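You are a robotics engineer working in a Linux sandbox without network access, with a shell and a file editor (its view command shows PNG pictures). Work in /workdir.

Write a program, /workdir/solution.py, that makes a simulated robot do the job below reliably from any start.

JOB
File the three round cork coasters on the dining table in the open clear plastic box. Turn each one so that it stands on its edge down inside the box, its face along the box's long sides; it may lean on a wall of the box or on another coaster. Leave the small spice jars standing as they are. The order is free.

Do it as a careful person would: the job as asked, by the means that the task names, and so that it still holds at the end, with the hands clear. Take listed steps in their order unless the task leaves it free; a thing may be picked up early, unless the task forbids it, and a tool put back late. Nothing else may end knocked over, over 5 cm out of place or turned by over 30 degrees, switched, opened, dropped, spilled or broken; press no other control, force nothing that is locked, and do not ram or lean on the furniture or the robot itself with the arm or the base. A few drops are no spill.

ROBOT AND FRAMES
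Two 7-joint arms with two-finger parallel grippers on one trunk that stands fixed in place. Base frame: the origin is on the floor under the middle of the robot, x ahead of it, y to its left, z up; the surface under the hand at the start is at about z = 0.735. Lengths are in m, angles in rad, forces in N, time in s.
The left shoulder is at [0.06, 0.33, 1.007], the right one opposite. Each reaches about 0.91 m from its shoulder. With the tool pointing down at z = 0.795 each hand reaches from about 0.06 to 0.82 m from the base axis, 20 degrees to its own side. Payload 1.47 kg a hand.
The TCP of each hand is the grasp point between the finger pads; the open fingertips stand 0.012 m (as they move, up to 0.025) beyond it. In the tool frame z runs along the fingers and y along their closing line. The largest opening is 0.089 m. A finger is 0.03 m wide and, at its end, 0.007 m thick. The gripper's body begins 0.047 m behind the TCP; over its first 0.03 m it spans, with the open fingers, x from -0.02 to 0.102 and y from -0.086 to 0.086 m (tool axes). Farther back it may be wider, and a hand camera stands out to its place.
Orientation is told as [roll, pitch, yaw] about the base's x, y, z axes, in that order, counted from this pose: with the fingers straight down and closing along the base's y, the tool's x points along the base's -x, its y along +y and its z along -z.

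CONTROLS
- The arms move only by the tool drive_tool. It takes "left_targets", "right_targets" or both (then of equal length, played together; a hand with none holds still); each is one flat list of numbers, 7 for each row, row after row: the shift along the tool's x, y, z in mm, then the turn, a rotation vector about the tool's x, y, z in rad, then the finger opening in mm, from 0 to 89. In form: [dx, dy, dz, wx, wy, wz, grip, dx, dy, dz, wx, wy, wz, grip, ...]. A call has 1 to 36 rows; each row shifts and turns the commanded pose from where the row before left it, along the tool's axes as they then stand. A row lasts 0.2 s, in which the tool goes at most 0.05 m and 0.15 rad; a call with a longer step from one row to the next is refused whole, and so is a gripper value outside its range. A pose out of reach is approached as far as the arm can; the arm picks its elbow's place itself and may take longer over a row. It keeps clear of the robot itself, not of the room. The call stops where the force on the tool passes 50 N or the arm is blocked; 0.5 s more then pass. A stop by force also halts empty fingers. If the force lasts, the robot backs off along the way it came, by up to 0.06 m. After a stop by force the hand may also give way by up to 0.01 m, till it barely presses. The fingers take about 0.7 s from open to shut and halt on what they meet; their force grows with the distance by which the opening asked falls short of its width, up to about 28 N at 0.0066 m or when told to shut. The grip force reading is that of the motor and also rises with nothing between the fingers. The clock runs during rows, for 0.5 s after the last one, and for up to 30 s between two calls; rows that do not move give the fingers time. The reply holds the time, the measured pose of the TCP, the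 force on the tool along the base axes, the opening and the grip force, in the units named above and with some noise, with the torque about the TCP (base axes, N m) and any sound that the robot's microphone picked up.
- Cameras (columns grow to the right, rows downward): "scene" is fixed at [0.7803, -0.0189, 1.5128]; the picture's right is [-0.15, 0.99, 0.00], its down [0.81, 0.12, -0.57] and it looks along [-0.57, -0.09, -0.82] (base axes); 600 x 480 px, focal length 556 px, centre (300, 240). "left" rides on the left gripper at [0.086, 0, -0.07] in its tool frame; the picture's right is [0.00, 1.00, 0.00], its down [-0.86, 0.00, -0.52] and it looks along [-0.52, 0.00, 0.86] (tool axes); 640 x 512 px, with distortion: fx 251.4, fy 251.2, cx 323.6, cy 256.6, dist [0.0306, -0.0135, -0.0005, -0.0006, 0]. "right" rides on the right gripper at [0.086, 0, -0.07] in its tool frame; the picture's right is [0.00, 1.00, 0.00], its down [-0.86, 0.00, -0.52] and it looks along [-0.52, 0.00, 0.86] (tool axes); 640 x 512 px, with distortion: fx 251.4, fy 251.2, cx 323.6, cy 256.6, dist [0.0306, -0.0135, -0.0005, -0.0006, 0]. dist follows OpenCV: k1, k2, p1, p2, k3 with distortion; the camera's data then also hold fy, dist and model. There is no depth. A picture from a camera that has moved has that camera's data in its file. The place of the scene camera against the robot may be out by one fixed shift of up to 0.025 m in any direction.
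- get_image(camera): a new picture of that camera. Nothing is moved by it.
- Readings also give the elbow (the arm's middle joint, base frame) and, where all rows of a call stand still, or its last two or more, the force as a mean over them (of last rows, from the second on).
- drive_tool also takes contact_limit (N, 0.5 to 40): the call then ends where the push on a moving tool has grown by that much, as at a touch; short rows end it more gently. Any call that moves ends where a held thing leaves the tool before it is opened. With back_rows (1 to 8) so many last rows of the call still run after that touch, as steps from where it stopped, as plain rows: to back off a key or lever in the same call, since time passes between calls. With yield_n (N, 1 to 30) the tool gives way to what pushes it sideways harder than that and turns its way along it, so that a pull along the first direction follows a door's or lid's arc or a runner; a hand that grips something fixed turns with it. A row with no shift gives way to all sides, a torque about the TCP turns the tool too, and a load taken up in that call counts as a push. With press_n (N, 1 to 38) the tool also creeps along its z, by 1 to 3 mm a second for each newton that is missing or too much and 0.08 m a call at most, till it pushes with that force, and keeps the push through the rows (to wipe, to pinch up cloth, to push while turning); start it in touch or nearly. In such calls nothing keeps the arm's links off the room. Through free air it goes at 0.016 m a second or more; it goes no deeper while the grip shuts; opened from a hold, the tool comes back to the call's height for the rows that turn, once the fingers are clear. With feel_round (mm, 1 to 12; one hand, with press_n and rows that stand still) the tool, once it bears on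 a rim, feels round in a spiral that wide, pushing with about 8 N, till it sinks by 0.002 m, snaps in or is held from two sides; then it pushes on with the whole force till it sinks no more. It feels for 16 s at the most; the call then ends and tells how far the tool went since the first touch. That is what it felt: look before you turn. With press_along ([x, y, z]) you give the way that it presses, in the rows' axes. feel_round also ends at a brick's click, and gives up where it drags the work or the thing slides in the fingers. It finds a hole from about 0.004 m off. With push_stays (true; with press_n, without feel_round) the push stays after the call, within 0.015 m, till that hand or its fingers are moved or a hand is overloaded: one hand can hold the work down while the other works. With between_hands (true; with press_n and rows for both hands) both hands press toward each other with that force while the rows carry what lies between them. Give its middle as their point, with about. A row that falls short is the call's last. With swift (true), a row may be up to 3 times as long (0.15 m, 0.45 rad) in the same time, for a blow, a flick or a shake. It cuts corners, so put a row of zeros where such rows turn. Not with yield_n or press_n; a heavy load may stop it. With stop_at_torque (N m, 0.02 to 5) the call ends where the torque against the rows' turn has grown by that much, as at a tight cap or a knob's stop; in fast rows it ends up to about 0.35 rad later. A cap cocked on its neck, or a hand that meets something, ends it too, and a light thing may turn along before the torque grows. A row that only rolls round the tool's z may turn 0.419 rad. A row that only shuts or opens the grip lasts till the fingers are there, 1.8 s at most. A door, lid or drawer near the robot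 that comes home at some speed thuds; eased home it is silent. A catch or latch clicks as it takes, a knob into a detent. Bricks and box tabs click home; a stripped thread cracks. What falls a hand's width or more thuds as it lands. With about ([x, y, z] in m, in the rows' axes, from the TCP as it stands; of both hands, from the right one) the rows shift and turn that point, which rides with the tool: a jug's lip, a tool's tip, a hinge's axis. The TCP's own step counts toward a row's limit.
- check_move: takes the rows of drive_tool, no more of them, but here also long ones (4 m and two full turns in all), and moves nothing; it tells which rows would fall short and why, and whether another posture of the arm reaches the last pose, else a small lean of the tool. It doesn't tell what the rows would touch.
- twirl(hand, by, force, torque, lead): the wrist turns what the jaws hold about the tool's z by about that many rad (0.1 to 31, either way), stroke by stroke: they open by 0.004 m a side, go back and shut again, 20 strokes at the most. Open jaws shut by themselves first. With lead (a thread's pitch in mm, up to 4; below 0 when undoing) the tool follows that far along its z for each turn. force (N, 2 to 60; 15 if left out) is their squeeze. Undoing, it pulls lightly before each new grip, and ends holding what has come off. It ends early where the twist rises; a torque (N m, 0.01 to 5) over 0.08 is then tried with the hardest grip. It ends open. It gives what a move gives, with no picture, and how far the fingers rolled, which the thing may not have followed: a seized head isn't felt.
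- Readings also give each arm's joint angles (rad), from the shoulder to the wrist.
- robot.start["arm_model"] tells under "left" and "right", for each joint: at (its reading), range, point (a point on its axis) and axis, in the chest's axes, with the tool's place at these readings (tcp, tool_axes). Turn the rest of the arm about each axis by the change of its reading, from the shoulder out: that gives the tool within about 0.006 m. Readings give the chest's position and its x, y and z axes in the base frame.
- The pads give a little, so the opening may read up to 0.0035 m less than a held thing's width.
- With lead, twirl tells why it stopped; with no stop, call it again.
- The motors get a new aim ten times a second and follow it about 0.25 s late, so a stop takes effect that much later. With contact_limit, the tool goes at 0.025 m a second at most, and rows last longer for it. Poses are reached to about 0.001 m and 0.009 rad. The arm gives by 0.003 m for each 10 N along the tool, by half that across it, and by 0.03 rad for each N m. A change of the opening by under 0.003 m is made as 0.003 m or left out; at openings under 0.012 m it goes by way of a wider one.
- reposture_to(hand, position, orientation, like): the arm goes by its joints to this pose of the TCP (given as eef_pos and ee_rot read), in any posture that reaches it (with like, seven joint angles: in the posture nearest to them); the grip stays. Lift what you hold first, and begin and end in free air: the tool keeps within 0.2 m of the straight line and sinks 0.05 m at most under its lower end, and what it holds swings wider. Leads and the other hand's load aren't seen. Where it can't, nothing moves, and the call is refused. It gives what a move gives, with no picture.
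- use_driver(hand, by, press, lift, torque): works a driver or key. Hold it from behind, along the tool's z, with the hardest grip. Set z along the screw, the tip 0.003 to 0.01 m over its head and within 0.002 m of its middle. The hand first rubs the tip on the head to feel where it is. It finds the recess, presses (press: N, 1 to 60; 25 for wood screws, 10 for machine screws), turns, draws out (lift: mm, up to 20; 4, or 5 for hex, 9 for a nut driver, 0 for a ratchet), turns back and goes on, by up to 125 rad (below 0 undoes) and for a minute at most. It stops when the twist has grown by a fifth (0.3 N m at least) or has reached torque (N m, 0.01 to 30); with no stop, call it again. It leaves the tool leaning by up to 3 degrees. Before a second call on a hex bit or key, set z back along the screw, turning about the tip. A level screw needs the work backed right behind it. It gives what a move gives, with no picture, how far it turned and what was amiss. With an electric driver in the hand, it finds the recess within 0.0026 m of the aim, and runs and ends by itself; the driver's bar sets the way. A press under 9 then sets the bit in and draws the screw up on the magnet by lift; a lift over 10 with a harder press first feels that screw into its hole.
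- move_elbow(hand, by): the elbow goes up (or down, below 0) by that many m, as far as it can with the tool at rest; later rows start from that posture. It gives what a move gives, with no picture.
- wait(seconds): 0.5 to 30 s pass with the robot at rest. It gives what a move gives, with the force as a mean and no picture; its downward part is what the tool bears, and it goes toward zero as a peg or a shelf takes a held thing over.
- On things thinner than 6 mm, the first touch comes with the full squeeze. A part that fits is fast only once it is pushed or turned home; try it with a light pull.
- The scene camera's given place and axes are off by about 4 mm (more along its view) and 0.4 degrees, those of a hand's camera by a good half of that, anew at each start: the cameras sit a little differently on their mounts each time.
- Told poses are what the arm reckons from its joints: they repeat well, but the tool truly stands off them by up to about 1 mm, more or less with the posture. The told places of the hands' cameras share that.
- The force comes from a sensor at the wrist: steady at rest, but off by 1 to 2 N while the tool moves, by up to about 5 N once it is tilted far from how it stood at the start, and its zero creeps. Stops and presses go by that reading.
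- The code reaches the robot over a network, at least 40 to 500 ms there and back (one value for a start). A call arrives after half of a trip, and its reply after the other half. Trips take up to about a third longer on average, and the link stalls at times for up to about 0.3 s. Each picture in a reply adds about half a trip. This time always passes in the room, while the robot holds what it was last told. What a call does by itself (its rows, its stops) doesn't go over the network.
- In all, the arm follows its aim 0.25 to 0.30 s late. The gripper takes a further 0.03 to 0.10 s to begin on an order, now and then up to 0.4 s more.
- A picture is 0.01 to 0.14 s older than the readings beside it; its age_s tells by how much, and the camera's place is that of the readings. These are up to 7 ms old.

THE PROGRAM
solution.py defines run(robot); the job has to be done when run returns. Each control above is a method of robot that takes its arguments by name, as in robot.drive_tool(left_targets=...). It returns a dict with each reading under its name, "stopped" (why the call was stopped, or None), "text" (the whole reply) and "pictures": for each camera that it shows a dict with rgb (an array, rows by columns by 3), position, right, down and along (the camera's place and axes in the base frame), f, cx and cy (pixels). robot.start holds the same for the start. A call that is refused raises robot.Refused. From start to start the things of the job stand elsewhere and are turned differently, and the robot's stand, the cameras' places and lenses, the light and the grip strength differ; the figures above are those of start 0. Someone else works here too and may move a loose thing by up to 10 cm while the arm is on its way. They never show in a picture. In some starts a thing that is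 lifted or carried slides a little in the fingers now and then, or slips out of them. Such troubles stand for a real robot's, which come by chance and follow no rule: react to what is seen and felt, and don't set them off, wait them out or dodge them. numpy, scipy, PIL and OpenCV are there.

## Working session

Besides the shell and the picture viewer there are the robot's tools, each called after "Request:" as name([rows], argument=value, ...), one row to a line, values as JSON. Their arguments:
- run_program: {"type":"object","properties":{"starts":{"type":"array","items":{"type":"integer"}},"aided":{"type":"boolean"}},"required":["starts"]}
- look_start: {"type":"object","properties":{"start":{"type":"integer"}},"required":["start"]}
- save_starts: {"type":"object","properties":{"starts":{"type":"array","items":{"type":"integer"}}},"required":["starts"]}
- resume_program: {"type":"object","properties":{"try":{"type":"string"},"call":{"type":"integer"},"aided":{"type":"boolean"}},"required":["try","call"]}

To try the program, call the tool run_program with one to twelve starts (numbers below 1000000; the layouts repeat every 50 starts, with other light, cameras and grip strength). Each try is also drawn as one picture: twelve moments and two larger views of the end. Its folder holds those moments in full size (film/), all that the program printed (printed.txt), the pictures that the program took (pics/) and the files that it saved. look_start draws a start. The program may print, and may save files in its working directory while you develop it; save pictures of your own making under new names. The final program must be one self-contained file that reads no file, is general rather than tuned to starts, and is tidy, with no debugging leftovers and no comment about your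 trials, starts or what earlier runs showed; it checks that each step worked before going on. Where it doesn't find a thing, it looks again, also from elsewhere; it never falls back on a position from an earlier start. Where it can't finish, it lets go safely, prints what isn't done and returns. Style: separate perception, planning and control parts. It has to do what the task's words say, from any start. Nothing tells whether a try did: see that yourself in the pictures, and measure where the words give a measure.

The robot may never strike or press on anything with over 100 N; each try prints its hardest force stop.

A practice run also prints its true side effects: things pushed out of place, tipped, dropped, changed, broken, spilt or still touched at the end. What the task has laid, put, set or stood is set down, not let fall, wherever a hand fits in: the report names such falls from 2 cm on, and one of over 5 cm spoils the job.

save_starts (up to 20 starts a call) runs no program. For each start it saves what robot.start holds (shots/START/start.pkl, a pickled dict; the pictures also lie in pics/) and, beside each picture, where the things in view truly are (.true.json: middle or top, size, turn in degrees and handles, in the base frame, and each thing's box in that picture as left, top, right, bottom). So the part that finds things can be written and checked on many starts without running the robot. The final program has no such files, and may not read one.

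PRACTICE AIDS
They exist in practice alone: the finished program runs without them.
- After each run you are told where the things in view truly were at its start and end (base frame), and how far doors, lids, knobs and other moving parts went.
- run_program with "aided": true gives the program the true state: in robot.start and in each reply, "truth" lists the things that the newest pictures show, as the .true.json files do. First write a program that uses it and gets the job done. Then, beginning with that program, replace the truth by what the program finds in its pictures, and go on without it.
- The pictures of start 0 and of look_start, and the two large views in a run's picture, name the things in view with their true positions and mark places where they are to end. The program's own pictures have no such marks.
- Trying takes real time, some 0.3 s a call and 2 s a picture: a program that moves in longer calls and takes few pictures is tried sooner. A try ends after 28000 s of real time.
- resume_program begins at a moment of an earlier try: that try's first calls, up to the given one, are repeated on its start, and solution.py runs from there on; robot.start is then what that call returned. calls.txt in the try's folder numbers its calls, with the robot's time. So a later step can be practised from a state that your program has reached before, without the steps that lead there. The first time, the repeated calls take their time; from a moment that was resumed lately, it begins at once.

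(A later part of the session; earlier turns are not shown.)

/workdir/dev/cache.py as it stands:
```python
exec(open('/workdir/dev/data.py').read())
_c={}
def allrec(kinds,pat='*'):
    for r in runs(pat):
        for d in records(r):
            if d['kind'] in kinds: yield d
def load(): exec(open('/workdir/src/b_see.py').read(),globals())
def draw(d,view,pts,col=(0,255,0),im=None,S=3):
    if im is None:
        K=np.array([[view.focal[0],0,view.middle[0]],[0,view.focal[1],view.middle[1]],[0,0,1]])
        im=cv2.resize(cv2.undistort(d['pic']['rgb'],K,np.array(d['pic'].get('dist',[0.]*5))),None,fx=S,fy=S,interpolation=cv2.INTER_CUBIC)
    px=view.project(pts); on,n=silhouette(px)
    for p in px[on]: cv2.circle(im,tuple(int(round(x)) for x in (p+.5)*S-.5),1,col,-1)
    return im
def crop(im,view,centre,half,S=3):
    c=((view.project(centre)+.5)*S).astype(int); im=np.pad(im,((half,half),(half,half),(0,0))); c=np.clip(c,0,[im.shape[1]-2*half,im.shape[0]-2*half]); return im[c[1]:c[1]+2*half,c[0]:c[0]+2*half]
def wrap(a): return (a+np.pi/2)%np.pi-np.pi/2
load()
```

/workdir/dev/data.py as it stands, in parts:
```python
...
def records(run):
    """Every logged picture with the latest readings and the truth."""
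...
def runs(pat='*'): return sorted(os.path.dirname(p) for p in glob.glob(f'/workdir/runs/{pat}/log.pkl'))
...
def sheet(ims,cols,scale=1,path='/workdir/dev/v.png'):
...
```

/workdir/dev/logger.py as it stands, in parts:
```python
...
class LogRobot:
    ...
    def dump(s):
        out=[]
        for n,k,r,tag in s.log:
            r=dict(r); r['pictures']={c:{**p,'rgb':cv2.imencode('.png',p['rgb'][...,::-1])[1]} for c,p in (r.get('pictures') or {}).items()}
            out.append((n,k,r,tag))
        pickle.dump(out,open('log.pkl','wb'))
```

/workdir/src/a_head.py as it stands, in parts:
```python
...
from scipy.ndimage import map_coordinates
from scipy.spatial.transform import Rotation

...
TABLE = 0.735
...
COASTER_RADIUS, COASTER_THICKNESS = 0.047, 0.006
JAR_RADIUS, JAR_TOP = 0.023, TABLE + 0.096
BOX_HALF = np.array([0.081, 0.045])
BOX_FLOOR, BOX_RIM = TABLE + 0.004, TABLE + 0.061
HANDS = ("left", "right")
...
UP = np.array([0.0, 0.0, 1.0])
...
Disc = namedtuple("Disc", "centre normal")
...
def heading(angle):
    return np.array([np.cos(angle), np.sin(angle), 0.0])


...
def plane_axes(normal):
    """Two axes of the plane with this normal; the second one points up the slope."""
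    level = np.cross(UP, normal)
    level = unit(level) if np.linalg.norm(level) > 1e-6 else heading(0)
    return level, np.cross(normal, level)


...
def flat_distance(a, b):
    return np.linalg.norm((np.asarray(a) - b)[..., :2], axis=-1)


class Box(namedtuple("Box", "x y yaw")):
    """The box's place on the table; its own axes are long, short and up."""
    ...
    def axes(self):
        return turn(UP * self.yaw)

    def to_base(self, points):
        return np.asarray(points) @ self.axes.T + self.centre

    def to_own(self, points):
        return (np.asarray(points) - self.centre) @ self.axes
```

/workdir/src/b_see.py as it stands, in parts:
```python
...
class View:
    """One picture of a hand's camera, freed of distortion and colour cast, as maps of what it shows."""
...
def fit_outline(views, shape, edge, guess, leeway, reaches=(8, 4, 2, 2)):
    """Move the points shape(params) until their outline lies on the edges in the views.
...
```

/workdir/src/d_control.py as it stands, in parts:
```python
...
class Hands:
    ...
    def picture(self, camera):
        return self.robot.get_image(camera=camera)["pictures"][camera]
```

View /workdir/dev/v.png

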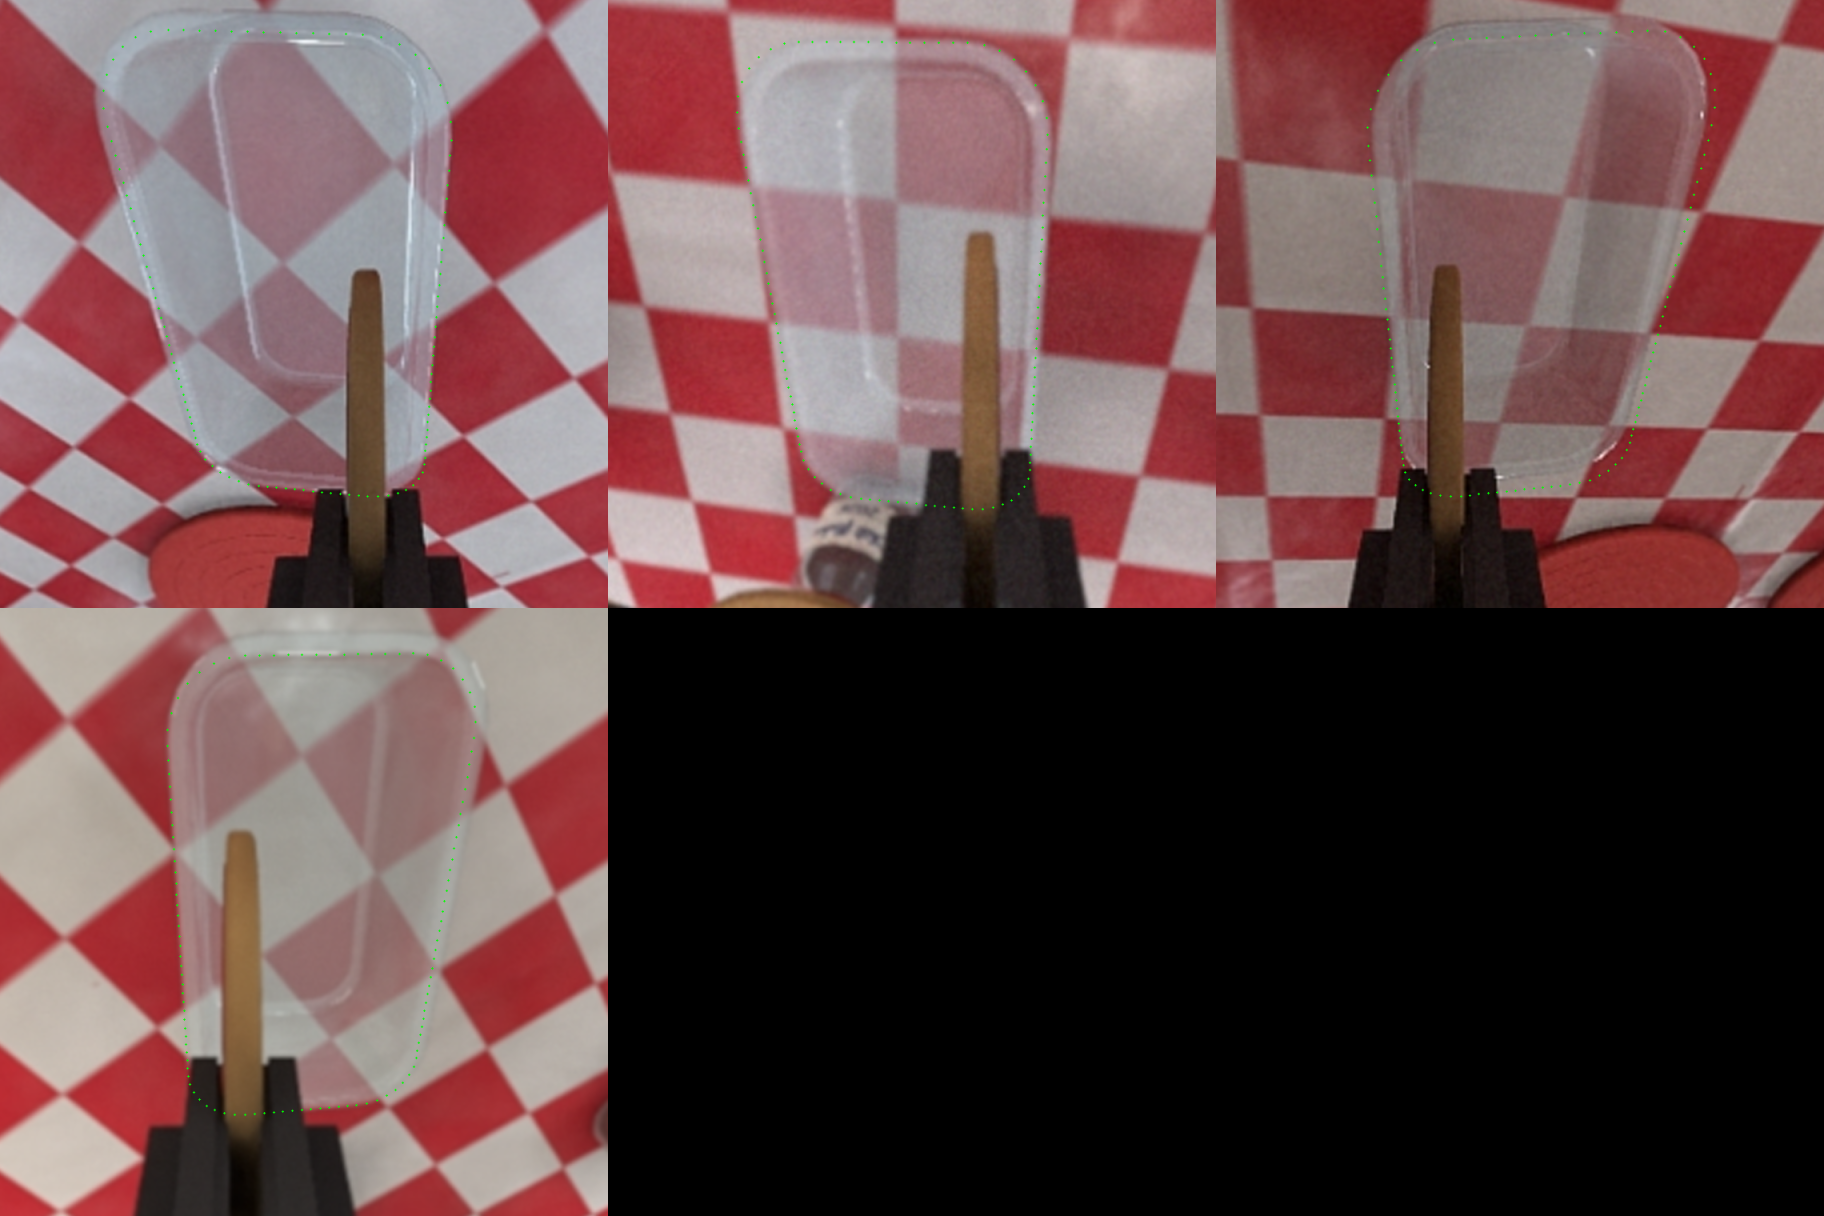

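```bash
cd /workdir; cat > dev/t7.py <<'E'
exec(open('/workdir/dev/cache.py').read())
R=pickle.load(open('/tmp/R.pkl','rb'))
def ring(hx,hy,r,z):
    base=[]
    q=[(t*(hx-r),hy) for t in np.linspace(0,1,16,endpoint=False)]+[(hx,t*(hy-r)) for t in np.linspace(0,1,6,endpoint=False)]+[(hx-r+r*np.cos(a),hy-r+r*np.sin(a)) for a in np.linspace(0,np.pi/2,12)]
    q=np.array(q); q=np.vstack([q*s for s in itertools.product((1,-1),repeat=2)])
    return np.column_stack([q,np.full(len(q),z)])
# fuse overbox+mouth of the same descent, with the camera offset as a shift of the box
out=[]
for a,b in zip(R,R[1:]):
    if a['kind']=='overbox' and b['kind']=='mouth' and a['run']==b['run']:
        vs=[View(a['pic']),View(b['pic'])]
        sh=lambda p: Box(*p[:3]).to_base(ring(*p[3:7]))
        f=fit_outline(vs,sh,box_edge,list(b['box'])+[.081,.045,.022,BOX_RIM-.002],[.02,.02,.3,.003,.002,.005,.003],(12,8,4,2,2))
        e=b['box'].to_own([*f.params[:2],0])[:2]*1000
        out.append([*e,np.degrees(wrap(f.params[2]-b['box'].yaw)),*(f.params[3:6]*1000),(f.params[6]-BOX_RIM)*1000,*f.support,*(f.doubt[3:]*1000)])
out=np.array(out); print(len(out)); print(np.percentile(out,[0,10,25,50,75,90,100],axis=0))
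E
python dev/t7.py
```

```text
46
[[-22.638 -10.305 -15.866  79.596  43.372  22.069  -5.328   0.044   0.015   0.628   0.361   0.623   1.338]
 [ -3.171  -3.042  -0.469  80.285  44.762  24.724  -3.529   0.18    0.18    0.694   0.395   0.779   1.424]
 [ -2.054  -1.973  -0.317  80.92   45.036  25.764  -2.289   0.239   0.215   0.747   0.444   0.844   1.684]
 [  0.197  -0.548   0.035  81.465  45.408  26.209  -1.366   0.298   0.294   0.826   0.486   1.053   1.943]
 [  1.502   0.646   0.339  82.19   45.659  26.889  -0.341   0.393   0.358   0.883   0.567   1.489   2.038]
 [  3.193   1.033   0.706  83.163  45.976  27.792   0.548   0.445   0.412   0.992   0.614   1.848   2.191]
 [  4.408   3.185   3.131  85.26   47.805  29.836   1.378   0.478   0.478   2.945   1.273   4.987   2.845]]
```

```bash
cd /workdir; cp src/b_see.py dev/b_see_v1.py; cat > src/b_see.py <<'E'
# ======================================================================================
# Perception: cork is told by its yellowness, the box by how it pales the cloth's red squares
# ======================================================================================

def ramp(value, zero, one):
    return np.clip((value - zero) / (one - zero), 0, 1)


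class Evidence:
    """A map over a picture: above 0 where it shows a certain thing, below 0 where it shows something else."""

    def __init__(self, camera, values):
        self.camera, self.values = camera, values
        self.running = np.cumsum(np.pad(values, 1), axis=1)

    def at(self, points):
        pixels = self.camera.project(points).astype(np.float32)
        return cv2.remap(self.values, pixels, None, cv2.INTER_LINEAR)

    def within(self, outline):
        """The sum of the map inside a convex outline, and the outline's area."""
        corners = np.vstack([outline, outline[:1]])
        run = np.append(0, np.cumsum(np.abs(np.diff(corners[:, 1]))))
        marks = np.linspace(0, run[-1], 241)
        marks = np.union1d(marks, run)
        u, v = np.interp(marks, run, corners[:, 0]), np.interp(marks, run, corners[:, 1])
        u, v, rise = (u[1:] + u[:-1]) / 2, (v[1:] + v[:-1]) / 2, np.diff(v)
        return map_coordinates(self.running, [v + 1, u + 0.5], order=1, mode="nearest") @ rise, u @ rise

    def gain(self, body):
        return self.within(self.camera.outline(body))[0]

    def contrast(self, body):
        """The map's mean over the body's picture and over a band round it."""
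        outline = self.camera.outline(body)
        middle = outline.mean(axis=0)
        (inner, area), (outer, more) = self.within(outline), self.within(middle + 1.3 * (outline - middle))
        return inner / (area + 1), (outer - inner) / (more - area + 1)

    def without(self, bodies):
        """The same map, saying nothing where these bodies are."""
        values = self.values.copy()
        for body in bodies:
            outline = np.round(self.camera.outline(body)).astype(np.int32)
            cv2.fillConvexPoly(values, outline, 0)
            cv2.polylines(values, [outline], True, 0, 2)
        return Evidence(self.camera, values)


class Camera:
    def __init__(self, picture):
        self.position = np.array(picture["position"], float)
        self.axes = np.array([picture["right"], picture["down"], picture["along"]], float)
        self.focal = np.array([picture["f"], picture.get("fy", picture["f"])])
        self.middle = np.array([picture["cx"], picture["cy"]])

    def project(self, points):
        seen = (np.asarray(points) - self.position) @ self.axes.T
        return self.middle + self.focal * seen[..., :2] / np.maximum(seen[..., 2:], 0.01)

    def outline(self, body):
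        return cv2.convexHull(self.project(body).astype(np.float32))[:, 0].astype(float)


class View:
    """One picture of a hand's camera, freed of distortion and colour cast, as evidence of cork and of the box."""

    def __init__(self, picture):
        self.camera = camera = Camera(picture)
        lens = np.array([[camera.focal[0], 0, camera.middle[0]], [0, camera.focal[1], camera.middle[1]], [0, 0, 1]])
        rgb = cv2.undistort(np.asarray(picture["rgb"], np.float32), lens, np.array(picture.get("dist", [0.0] * 5)))
        rgb = cv2.GaussianBlur(rgb, (0, 0), 0.7)
        r, g, b = np.moveaxis(rgb / self._white(rgb), -1, 0).astype(np.float32)
        redness, yellowness = 1 - g / (r + 0.02), (g - b) / (r + 0.1)
        lit = ramp(r, 0.15, 0.3)
        lit[int(camera.middle[1] + 0.65 * camera.focal[1]):] = 0      # the gripper's own body

        cork = ramp(yellowness, 0.09, 0.15) * ramp(redness, 0.55, 0.45)
        self.cork = Evidence(camera, cork - (1 - cork) * lit)

        cloth = ramp(yellowness, 0.06, 0.03) * ramp(r, 0.3, 0.45) * lit
        if LOCAL:
            span = int(camera.focal[0] * LOCAL / max(camera.position[2] - TABLE, 0.15))
            bare = cv2.dilate(cv2.blur(redness * cloth, (5, 5)), np.ones((span, span), np.uint8))
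            depth = redness / np.maximum(cv2.blur(bare, (span // 2, span // 2)), 0.3)
        else: depth = redness / 0.7
        red = ramp(depth, T0, T1)
        pale = cv2.morphologyEx(ramp(depth, 0.08, 0.16) * (1 - red) * cloth, cv2.MORPH_OPEN, np.ones((3, 3), np.uint8))
        self.box = Evidence(camera, pale - red * cloth)
        self.depth=depth

    @staticmethod
    def _white(rgb):
        """The colour of the cloth's white squares: the least red of what lies next to red."""
        red = (rgb[..., 0] > 2.2 * rgb[..., 1] + 10) & (rgb[..., 2] > 0.75 * rgb[..., 1])
        beside = rgb[cv2.dilate(red.astype(np.uint8), np.ones((15, 15), np.uint8)) > 0]
        if len(beside) < 500:
            return np.full(3, np.percentile(rgb, 90) + 1)
        bright = beside[beside[:, 1] >= np.percentile(beside[:, 1], 70)]
        greenness = bright[:, 1] / (bright[:, 0] + 1)
        return np.median(bright[greenness >= np.median(greenness)], axis=0) + 1

LOCAL,T0,T1=0.14,.62,.78

def fit(maps, body, guess, leeway):
    """The parameters near the guess for which the points body(parameters) cover most evidence."""
    guess, leeway = np.array(guess, float), np.array(leeway, float)

    def loss(change):
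        points = body(guess + change * leeway)
        return 3 * change @ change - sum(evidence.gain(points) for evidence in maps)

    change = np.zeros(len(guess))
    for size in (0.7, 0.3):
        simplex = change + size * np.vstack([np.zeros(len(guess)), np.eye(len(guess))])
        change = minimize(loss, change, method="Nelder-Mead", options={"initial_simplex": simplex, "xatol": 0.02, "fatol": 1}).x
    return guess + change * leeway


def rounded_rectangle(half, radius, height):
    """Points round the round corners of a level rectangle."""
    corner = [np.asarray(half) - radius + radius * heading(a)[:2] for a in np.linspace(0, np.pi / 2, 7)]
    ring = np.vstack([np.multiply(corner, signs) for signs in itertools.product((1, -1), repeat=2)])
    return np.column_stack([ring, np.full(len(ring), height)])


BOX_BODY = np.vstack([rounded_rectangle(BOX_HALF, 0.026, BOX_RIM - 0.0015),
                      rounded_rectangle([0.067, 0.032], 0.016, TABLE + 0.003)])
RING = COASTER_RADIUS * np.array([heading(a)[:2] for a in np.linspace(0, 2 * np.pi, 40, endpoint=False)])


def disc_body(disc):
    """Points round both rims of a coaster."""
    ring = disc.centre + RING @ plane_axes(disc.normal)
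    return np.vstack([ring + side * disc.normal * COASTER_THICKNESS / 2 for side in (1, -1)])


def fit_box(views, guess):
    found = fit([view.box for view in views], lambda p: Box(*p[:3]).to_base(BOX_BODY) + UP * p[3], [*guess, 0], [0.01, 0.01, 0.15, 0.002])
    return Box(*found[:3])
E
sed -i 's/^from scipy.spatial.transform import Rotation/from scipy.optimize import minimize\nfrom scipy.spatial.transform import Rotation/' src/a_head.py
cat > dev/cache.py <<'E'
exec(open('/workdir/dev/data.py').read())
import time
def allrec(kinds,pat='*'):
    for r in runs(pat):
        for d in records(r):
            if d['kind'] in kinds: yield d
def load(): exec(open('/workdir/src/b_see.py').read(),globals())
def und(d,S=3):
    c=Camera(d['pic']); K=np.array([[c.focal[0],0,c.middle[0]],[0,c.focal[1],c.middle[1]],[0,0,1]])
    return cv2.resize(cv2.undistort(d['pic']['rgb'],K,np.array(d['pic'].get('dist',[0.]*5))),None,fx=S,fy=S,interpolation=cv2.INTER_CUBIC)
def ev(e,S=3):
    v=e.values; return cv2.resize(np.dstack([np.clip(-v,0,1)*160,np.clip(v,0,1)*255,0*v+40]).astype(np.uint8),None,fx=S,fy=S,interpolation=cv2.INTER_NEAREST)
def draw(im,view,pts,col=(0,255,0),S=3):
    cv2.polylines(im,[np.round((view.camera.outline(pts)+.5)*S-.5).astype(np.int32)],True,col,1); return im
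def crop(im,view,centre,half,S=3):
    c=((view.camera.project(centre)+.5)*S).astype(int); im=np.pad(im,((half,half),(half,half),(0,0))); c=np.clip(c,0,[im.shape[1]-2*half,im.shape[0]-2*half]); return im[c[1]:c[1]+2*half,c[0]:c[0]+2*half]
def wrap(a): return (a+np.pi/2)%np.pi-np.pi/2
def berr(b,t): return np.array([*(t.to_own(b.centre)[:2]*1000),np.degrees(wrap(b.yaw-t.yaw))])
def pct(a): print(np.percentile(np.array(a),[0,5,25,50,75,95,100],axis=0).T)
load()
E
cat > dev/t7.py <<'E'
exec(open('/workdir/dev/cache.py').read())
R=pickle.load(open('/tmp/R.pkl','rb'))
P=[(a,b) for a,b in zip(R,R[1:]) if a['kind']=='overbox' and b['kind']=='mouth' and a['run']==b['run']]
for LOCAL,T0,T1 in [(0,.62,.78),(.14,.62,.78),(.14,.7,.86),(.14,.55,.75)]:
  rng=np.random.default_rng(0); out=[]; t0=time.time()
  for a,b in P:
    vs=[View(a['pic']),View(b['pic'])]; g=Box(*(np.array(b['box'])+rng.normal(size=3)*[.006,.006,.08]))
    f1=fit_box(vs[:1],g); f2=fit_box(vs[1:],f1); f3=fit_box(vs,f1)
    out.append([*berr(f1,a['box']),*berr(f2,b['box']),*berr(f3,b['box']),*vs[0].box.contrast(f1.to_base(BOX_BODY))])
  out=np.array(out); print(LOCAL,T0,T1,time.time()-t0); pct(out)
  print([(P[i][0]['run'][-11:],P[i][0]['i']) for i in np.flatnonzero(abs(out[:,7])>4)])
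E
python dev/t7.py
```

```text
0 0.62 0.78 4.3816845417022705
[[-6.328 -5.198 -1.561 -0.085  1.799  5.408  9.104]
 [-4.436 -3.703 -1.934 -0.4    1.381  3.48   4.416]
 [-4.602 -3.648 -0.91   0.156  0.711  3.647  6.677]
 [-7.897 -6.191 -1.744  0.242  1.931  6.064  8.827]
 [-3.809 -2.836 -2.051 -0.709  0.706  2.857  5.02 ]
 [-3.455 -1.462 -0.487 -0.003  0.521  1.51   2.239]
 [-6.765 -6.287 -2.227  0.183  1.939  5.893  8.988]
 [-3.882 -3.114 -2.042 -0.737  0.863  2.395  3.246]
 [-2.824 -1.968 -0.52   0.134  0.551  2.361  3.234]
 [ 0.203  0.234  0.324  0.39   0.422  0.494  0.513]
 [-0.409 -0.387 -0.32  -0.277 -0.218 -0.167 -0.132]]
[]
0.14 0.62 0.78 4.704780101776123
[[-6.717 -5.231 -1.779  0.342  2.006  7.22   9.21 ]
 [-4.753 -4.261 -2.077 -0.516  1.588  3.538  4.674]
 [-6.864 -3.006 -1.022  0.057  0.897  3.951  7.636]
 [-7.876 -6.945 -2.578  0.297  1.78   6.76   9.824]
 [-3.633 -3.089 -1.794 -0.666  0.669  2.672  3.996]
 [-4.297 -1.96  -0.324  0.252  0.594  1.502  2.767]
 [-7.266 -6.479 -2.349  0.237  1.926  6.151  9.566]
 [-3.933 -3.309 -1.877 -0.679  1.024  2.41   4.006]
 [-3.263 -2.01  -0.399  0.183  0.638  2.301  4.626]
 [ 0.193  0.231  0.324  0.388  0.419  0.484  0.51 ]
 [-0.395 -0.355 -0.301 -0.251 -0.2   -0.147 -0.11 ]]
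[('/011_start7', 65)]
0.14 0.7 0.86 4.883086681365967
[[-28.164  -7.537  -3.069  -0.392   1.865   8.656  11.987]
 [ -5.873  -4.455  -2.339  -0.781   2.407   4.497  11.294]
 [ -5.264  -4.159  -1.216  -0.011   0.611   5.33   16.701]
 [-23.247 -13.256  -3.253   0.197   1.93    8.245  11.101]
 [ -7.198  -4.436  -2.188  -0.789   1.424   4.282  11.051]
 [ -5.274  -3.813  -0.552   0.117   0.714   4.886  17.477]
 [-23.269 -10.225  -3.383  -0.194   1.846   8.542  11.917]
 [ -7.11   -4.866  -2.345  -0.722   1.77    4.862  11.409]
 [ -4.937  -3.509  -0.707  -0.001   0.597   5.348  16.738]
 [  0.161   0.233   0.32    0.382   0.421   0.479   0.507]
 [ -0.339  -0.273  -0.226  -0.183  -0.116  -0.071  -0.035]]
[('011_start10', 67), ('011_start13', 21), ('011_start14', 21), ('/011_start5', 21), ('/011_start6', 43), ('/011_start7', 43), ('013_start10', 67), ('/013_start5', 21), ('/013_start5', 66), ('/013_start7', 43)]
0.14 0.55 0.75 4.633558511734009
[[-6.279 -5.197 -1.906  0.145  1.873  6.291  8.525]
 [-4.495 -3.586 -1.818 -0.373  1.458  2.684  3.372]
 [-4.586 -2.482 -0.666 -0.031  0.669  3.899  5.181]
 [-7.853 -6.447 -2.317  0.245  1.88   6.219  7.667]
 [-3.447 -2.986 -1.665 -0.513  0.707  2.441  3.681]
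 [-3.387 -0.952 -0.23   0.197  0.59   1.437  1.737]
 [-6.917 -6.358 -2.574  0.31   1.976  6.466  8.912]
 [-3.847 -3.048 -1.904 -0.706  0.691  2.395  3.541]
 [-3.693 -1.643 -0.466  0.299  0.613  1.406  3.093]
 [ 0.18   0.23   0.319  0.387  0.416  0.481  0.51 ]
 [-0.42  -0.391 -0.327 -0.298 -0.239 -0.176 -0.155]]
[]
```

```bash
cd /workdir; cat > dev/t7.py <<'E'
exec(open('/workdir/dev/cache.py').read())
R=pickle.load(open('/tmp/R.pkl','rb'))
P=[a for a in R if a['kind']=='overbox']
LOCAL,T0,T1=.14,.55,.75
res=[]
for a in P:
    v=View(a['pic']); f=fit_box([v],a['box']); e=berr(f,a['box']); res.append((abs(e[2])+abs(e[0])/3,a,v,f,e))
res.sort(key=lambda r:-r[0]); ims=[]
for _,a,v,f,e in res[:6]:
    print(a['run'][-11:],a['i'],e)
    for im in (und(a),ev(v.box)):
        draw(im,v,f.to_base(BOX_BODY),(0,0,255)); draw(im,v,a['box'].to_base(BOX_BODY),(255,255,0)); ims.append(crop(im,v,f.to_base([0,0,.78]),240))
sheet(ims,4,1)
E
python dev/t7.py
```

```text
/005_start1 43 [-8.888  0.15   6.233]
011_start12 22 [ 8.232  0.367 -4.51 ]
/009_start4 43 [-7.878 -5.67   4.353]
011_start12 68 [ 6.652  0.505 -3.015]
011_start12 45 [ 8.669  2.071 -2.333]
/011_start5 43 [-5.901 -0.436  1.624]
```

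View /workdir/dev/v.png

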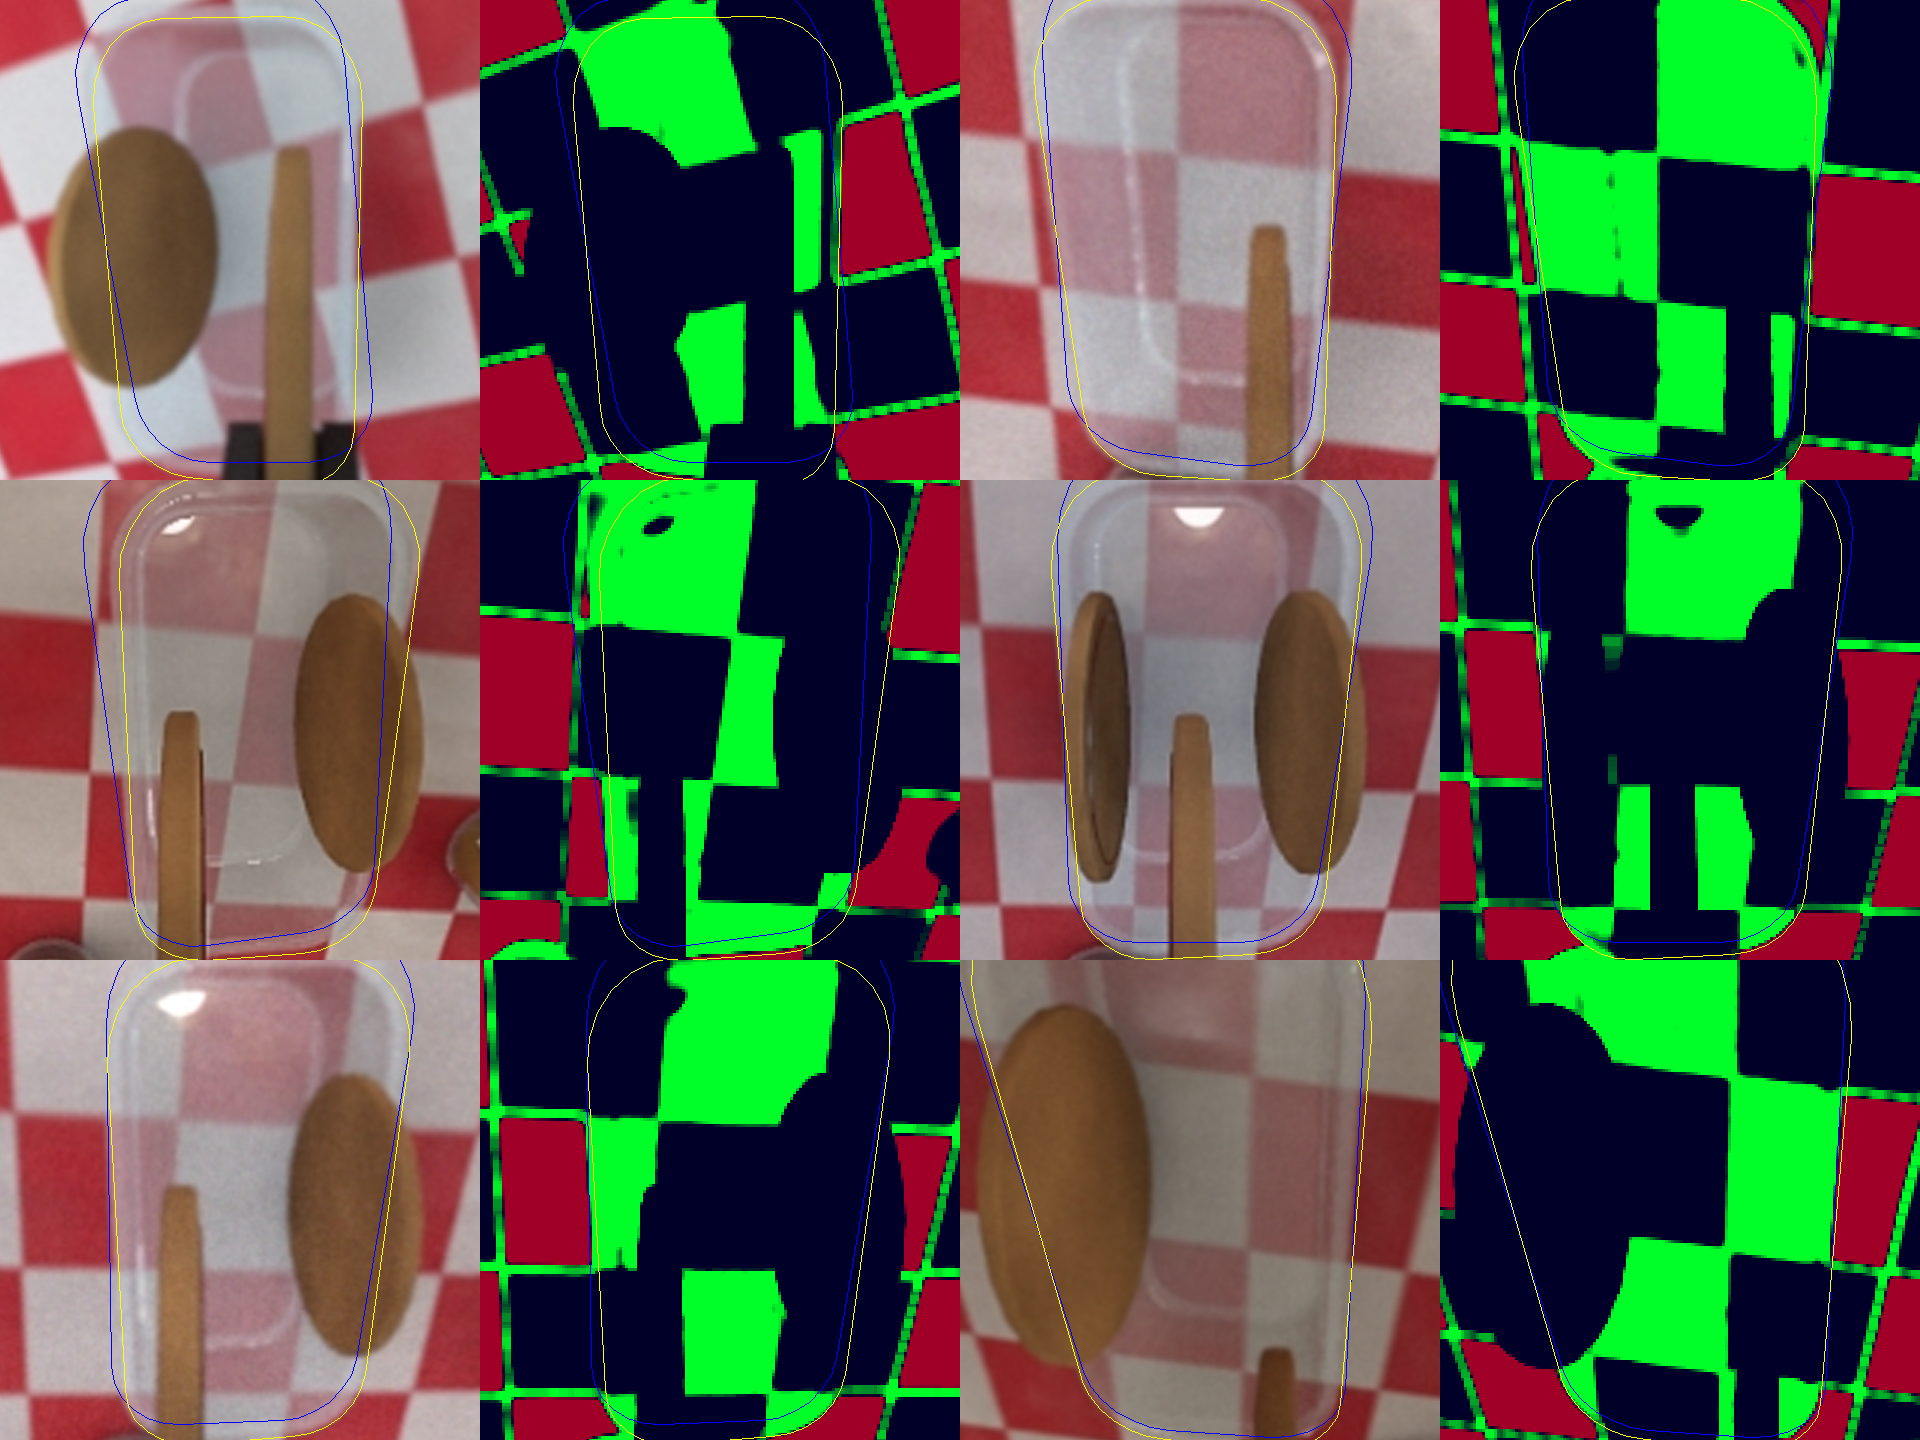

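```bash
cd /workdir; python - <<'E'
s=open('src/b_see.py').read()
a=s.index("        cloth = ramp(yellowness"); b=s.index("    @staticmethod")
s=s[:a]+'''        cloth = ramp(yellowness, 0.06, 0.03) * ramp(r, 0.3, 0.45) * lit
        redness = sharpened(redness)
        if LOCAL:
            span = int(camera.focal[0] * LOCAL / max(camera.position[2] - TABLE, 0.15))
            bare = cv2.dilate(cv2.blur(redness * cloth, (5, 5)), np.ones((span, span), np.uint8))
            depth = redness / np.maximum(cv2.blur(bare, (span // 2, span // 2)), 0.3)
        else: depth = redness / 0.7
        red = ramp(depth, T0, T1)
        pale = cv2.morphologyEx(ramp(depth, 0.08, 0.16) * (1 - red) * cloth, cv2.MORPH_OPEN, np.ones((3, 3), np.uint8))
        self.box = Evidence(camera, pale - red * cloth)
        self.depth=depth

'''+s[b:]
s=s.replace('''class Evidence:''','''def sharpened(image):
    """Turn blurred borders into steps: each pixel takes the nearer of the extremes round it."""
    near = cv2.getStructuringElement(cv2.MORPH_ELLIPSE, (KS, KS))
    least, most = cv2.erode(image, near), cv2.dilate(image, near)
    return np.where(most - least < 0.15, image, np.where(image - least < most - image, least, most))

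KS=5
class Evidence:''')
open('src/b_see.py','w').write(s)
E
cat > dev/t8.py <<'E'
exec(open('/workdir/dev/cache.py').read())
R=pickle.load(open('/tmp/R.pkl','rb'))
P=[(a,b) for a,b in zip(R,R[1:]) if a['kind']=='overbox' and b['kind']=='mouth' and a['run']==b['run']]
for KS,LOCAL,T0,T1 in eval(os.environ['C']):
  rng=np.random.default_rng(0); out=[]; t0=time.time()
  for a,b in P:
    vs=[View(a['pic']),View(b['pic'])]; g=Box(*(np.array(b['box'])+rng.normal(size=3)*[.004,.004,.04]))
    f1=fit_box(vs[:1],g); f2=fit_box(vs[1:],f1); f3=fit_box(vs,f1)
    out.append([*berr(f1,a['box']),*berr(f2,b['box']),*berr(f3,b['box']),*vs[0].box.contrast(f1.to_base(BOX_BODY))])
  out=np.array(out); print(KS,LOCAL,T0,T1,'rms',np.sqrt((out[:,:9]**2).mean(0)).round(2),'max',abs(out[:,:9]).max(0).round(1),'contrast',out[:,9].min().round(2),out[:,10].max().round(2))
E
C="[(k,l,a,b) for k in (5,7) for l in (0,.14) for a,b in ((.55,.75),(.62,.78),(.7,.85))]" python dev/t8.py
```

```text
5 0 0.55 0.75 rms [2.51 1.85 0.88 2.86 1.67 0.65 2.69 1.69 0.52] max [5.5 3.8 2.4 6.9 3.6 2.5 5.9 3.6 2. ] contrast 0.19 -0.23
5 0 0.62 0.78 rms [2.55 1.88 0.89 2.77 1.68 0.72 2.71 1.67 0.64] max [5.3 3.9 2.6 6.3 3.8 2.6 5.9 3.4 1.7] contrast 0.19 -0.23
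5 0 0.7 0.85 rms [2.74 2.01 1.27 3.03 1.76 0.87 2.89 1.77 0.89] max [7.2 4.4 4.5 7.3 3.7 4.2 7.1 3.9 4. ] contrast 0.19 -0.19
5 0.14 0.55 0.75 rms [2.5  1.87 0.83 2.75 1.68 0.72 2.65 1.74 0.67] max [5.6 3.9 2.4 6.8 3.6 2.6 5.7 3.8 2.9] contrast 0.17 -0.23
5 0.14 0.62 0.78 rms [2.61 1.93 1.   3.   1.76 0.79 2.8  1.78 0.66] max [6.4 4.1 2.8 6.9 3.7 3.  6.5 3.8 1.8] contrast 0.18 -0.23
5 0.14 0.7 0.85 rms [3.09 2.13 1.55 4.46 1.84 0.98 3.28 1.9  1.  ] max [ 8.6  6.2  5.  21.2  3.7  3.9 10.4  3.7  3.3] contrast 0.18 -0.18
7 0 0.55 0.75 rms [2.46 1.83 0.81 2.73 1.67 0.63 2.61 1.69 0.5 ] max [5.6 3.7 2.1 6.7 4.1 2.1 6.7 3.5 1.3] contrast 0.19 -0.23
7 0 0.62 0.78 rms [2.53 1.87 0.86 2.69 1.68 0.78 2.64 1.72 0.68] max [5.7 3.8 2.1 6.9 3.5 2.7 5.9 3.5 2.5] contrast 0.19 -0.23
7 0 0.7 0.85 rms [2.7  2.01 1.23 2.91 1.72 0.96 2.85 1.76 0.83] max [7.1 4.8 3.7 7.5 3.5 4.  6.6 3.4 3.1] contrast 0.19 -0.21
7 0.14 0.55 0.75 rms [2.47 1.85 0.87 2.69 1.69 0.69 2.68 1.7  0.51] max [6.  3.8 2.1 6.7 3.5 2.9 6.7 3.7 1.5] contrast 0.17 -0.23
7 0.14 0.62 0.78 rms [2.56 1.91 1.01 2.83 1.82 0.88 2.73 1.75 0.71] max [6.2 3.8 2.3 7.1 3.9 2.8 6.7 3.6 2.4] contrast 0.17 -0.23
7 0.14 0.7 0.85 rms [2.68 2.13 1.58 3.67 1.96 1.05 3.05 1.88 0.95] max [ 7.   6.3  5.7 14.8  5.3  4.   9.   3.9  3.1] contrast 0.17 -0.19
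```

```bash
cd /workdir; sed -i 's/^KS=5/KS=7/; s/^LOCAL,T0,T1=.*/LOCAL,T0,T1=0.14,.55,.75/' src/b_see.py; cat >> src/b_see.py <<'E'


GRID_STEP = 0.004
GRID = np.stack(np.meshgrid(np.arange(0.16, 1.0, GRID_STEP), np.arange(-0.62, 0.62, GRID_STEP), 0.0, indexing="ij"), axis=-1)[:, :, 0]
KERNEL = np.stack(np.meshgrid(*2 * [GRID_STEP * np.arange(-32, 33)], 0.0, indexing="ij"), axis=-1)[:, :, 0]


def from_above(maps, height):
    """The evidence on a level plane, seen straight from above."""
    return sum(evidence.at(GRID + UP * height) for evidence in maps)


def match(plan, inside, outside):
    """By how much the evidence inside a shape exceeds that in the band outside it, all over the plan."""
    return cv2.filter2D(plan, -1, inside / inside.sum() - outside / outside.sum(), borderType=cv2.BORDER_CONSTANT)


def peaks(scores, least, most):
    """Grid cells of the best local maxima."""
    cells = np.argwhere((scores >= cv2.dilate(scores, np.ones((11, 11), np.uint8))) & (scores > least))
    return sorted(map(tuple, cells), key=lambda cell: -scores[cell])[:most]


def box_score(views, box):
    """How clearly the box shows at this place in the best of the views: about 0.7 if it is there."""
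    contrasts = [view.box.contrast(box.to_base(BOX_BODY)) for view in views]
    return max(2 * min(inner, -band) for inner, band in contrasts)


def find_box(views):
    plan = from_above([view.box for view in views], (TABLE + BOX_RIM) / 2)
    yaws = np.radians(np.arange(0, 180, 15))
    beyond = [np.max(abs(Box(0, 0, yaw).to_own(KERNEL)[..., :2]) - BOX_HALF, axis=-1) for yaw in yaws]
    scores = np.array([match(plan, b < 0, (b > 0.005) & (b < 0.03)) for b in beyond])
    guesses = [Box(*GRID[cell][:2], yaws[scores[:, cell[0], cell[1]].argmax()]) for cell in peaks(scores.max(axis=0), 0.2, 4)]
    boxes = [fit_box(views, fit_box(views, guess)) for guess in guesses]
    return sorted([(box_score(views, box),box) for box in boxes],reverse=True)


def fit_lying(views, guess, rise):
    """A level coaster near the guess, whose height is known to about rise."""
    centre = fit([view.cork for view in views], lambda p: disc_body(Disc(p, UP)), guess, [0.01, 0.01, rise])
    return Disc(centre, UP)


def cork_score(views, disc):
    """How clearly the coaster shows in the best of the views: near 1 if it is there."""
    contrasts = [view.cork.contrast(disc_body(disc)) for view in views]
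    return max(inner - max(band + 0.5, 0) for inner, band in contrasts)


def find_lying(views):
    distance = flat_distance(KERNEL, 0)
    found = []
    for view, height in itertools.product(views, (JAR_TOP, TABLE)):
        scores = match(from_above([view.cork], height + COASTER_THICKNESS), distance < COASTER_RADIUS, (distance > COASTER_RADIUS) & (distance < 0.062))
        for cell in peaks(scores, 0.9, 6):
            ray = GRID[cell] + UP * (height + COASTER_THICKNESS / 2) 
            disc = fit_lying([view], ray, 0.02)
            found.append((cork_score([view], disc), scores[cell], height, disc))
    return found
E
cat > dev/sets.py <<'E'
exec(open('/workdir/dev/cache.py').read())
S=[]
for r in runs():
    R=[d for d in records(r) if d['kind']=='survey'][:2]
    if len(R)==2: 
        C=[t['centre'] for d in records(r)[:3] for t in d['coasters']]
        S.append(dict(name=r[-11:],pics=[d['pic'] for d in R],box=R[0]['box'],coasters=np.unique(np.array(C),axis=0)))
for s in range(40):
    st=pickle.load(open(f'/workdir/shots/{s}/start.pkl','rb')); T=json.load(open(f'/workdir/shots/{s}/pics/000_scene.true.json'))['things']
    b=[t for t in T if t['name']=='food box' and 'centre' in t][0]
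    S.append(dict(name='shot%d'%s,pics=[st['pictures'][h] for h in HANDS],box=Box(*b['centre'][:2],np.radians(b['yaw'])),coasters=np.array([t['centre'] for t in T if t['name']=='cork coaster'])))
pickle.dump(S,open('/tmp/S.pkl','wb')); print(len(S))
E
python dev/sets.py; cat > dev/t9.py <<'E'
exec(open('/workdir/dev/cache.py').read())
S=pickle.load(open('/tmp/S.pkl','rb'))
for LOCAL in (0,.14):
  ok=[];t0=time.time(); fa=[]
  for s in S:
    vs=[View(p) for p in s['pics']]; F=find_box(vs)
    good=[(sc,berr(b,s['box'])) for sc,b in F if flat_distance(b.centre,s['box'].centre)<.03]; bad=[sc for sc,b in F if flat_distance(b.centre,s['box'].centre)>=.05]
    fa.append(max(bad,default=0))
    if not good or good[0][0]<max(bad,default=0)+.1 or abs(good[0][1]).max()>10: print(s['name'],np.array(s['box']),'true score %.2f'%box_score(vs,s['box']),good[:1],np.array(bad))
    else: ok.append([good[0][0],*good[0][1]])
  print(LOCAL,len(ok),(time.time()-t0)/len(S)); pct(ok); pct(fa)
E
python dev/t9.py
```

```text
62
shot15 [ 0.769  0.091 -3.002] true score 0.40 [] [0.221 0.192]
shot30 [0.729 0.151 0.157] true score 0.38 [(np.float64(0.5898391729012916), array([-10.713,   7.183,   1.296]))] [ 0.478 -0.043]
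shot32 [0.736 0.136 0.367] true score 0.69 [] [ 0.433 -0.036 -0.071]
0 59 0.2615411896859446
[[ 0.512  0.54   0.647  0.732  0.807  0.897  0.911]
 [-6.426 -4.227 -1.041 -0.187  0.951  3.559  4.607]
 [-7.749 -5.315 -1.748 -0.104  1.482  4.227  5.952]
 [-6.379 -4.659 -1.086  0.004  0.86   3.158  5.053]]
[-0.366 -0.018  0.105  0.228  0.387  0.471  0.517]
shot15 [ 0.769  0.091 -3.002] true score 0.40 [] [0.217 0.199]
shot32 [0.736 0.136 0.367] true score 0.70 [] [ 0.403 -0.039]
0.14 60 0.26462280365728563
[[ 0.489  0.531  0.65   0.731  0.797  0.886  0.892]
 [-8.244 -4.806 -1.942  0.056  1.145  4.166  4.866]
 [-6.889 -5.438 -1.935 -0.095  1.469  5.011  5.99 ]
 [-5.012 -3.733 -1.107 -0.067  0.649  3.537  4.172]]
[-0.204 -0.004  0.152  0.203  0.317  0.459  0.487]
```

```bash
cd /workdir; cat > dev/t9.py <<'E'
exec(open('/workdir/dev/cache.py').read())
S=pickle.load(open('/tmp/S.pkl','rb')); L=[]
for s in S:
    vs=[View(p) for p in s['pics']]; F=find_box(vs)
    for sc,b in F:
        if flat_distance(b.centre,s['box'].centre)>=.05 and sc>.3:
            k=int(np.argmax([box_score([v],b) for v in vs])); L.append((sc,s,k,vs[k],b))
L.sort(key=lambda l:-l[0]); ims=[]
for sc,s,k,v,b in L[:12]:
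    print(s['name'],'%.2f'%sc,np.array(b),np.degrees(np.arctan2(flat_distance(b.centre,v.camera.position),v.camera.position[2]-TABLE)).round())
    for im in (und({'pic':s['pics'][k]},2),ev(v.box,2)):
        draw(im,v,b.to_base(BOX_BODY),(0,0,255),2); ims.append(crop(im,v,b.to_base([0,0,.78]),130,2))
sheet(ims,6,1)
E
python dev/t9.py
```

```text
shot16 0.49 [ 0.837 -0.006  0.823] 57.0
011_start13 0.47 [0.917 0.003 2.271] 54.0
shot14 0.46 [ 0.816 -0.008  2.867] 52.0
shot0 0.46 [ 0.901 -0.307  2.747] 65.0
shot30 0.45 [0.84  0.05  0.744] 57.0
shot39 0.44 [ 0.85  -0.002  0.77 ] 57.0
shot31 0.42 [ 0.917 -0.267  2.776] 66.0
shot32 0.40 [ 0.93  -0.234  2.913] 63.0
shot39 0.39 [ 0.817 -0.014  2.91 ] 55.0
011_start11 0.39 [ 0.972 -0.267  0.908] 64.0
shot12 0.38 [0.826 0.007 2.456] 54.0
/009_start2 0.37 [ 0.991 -0.279  1.662] 64.0
```

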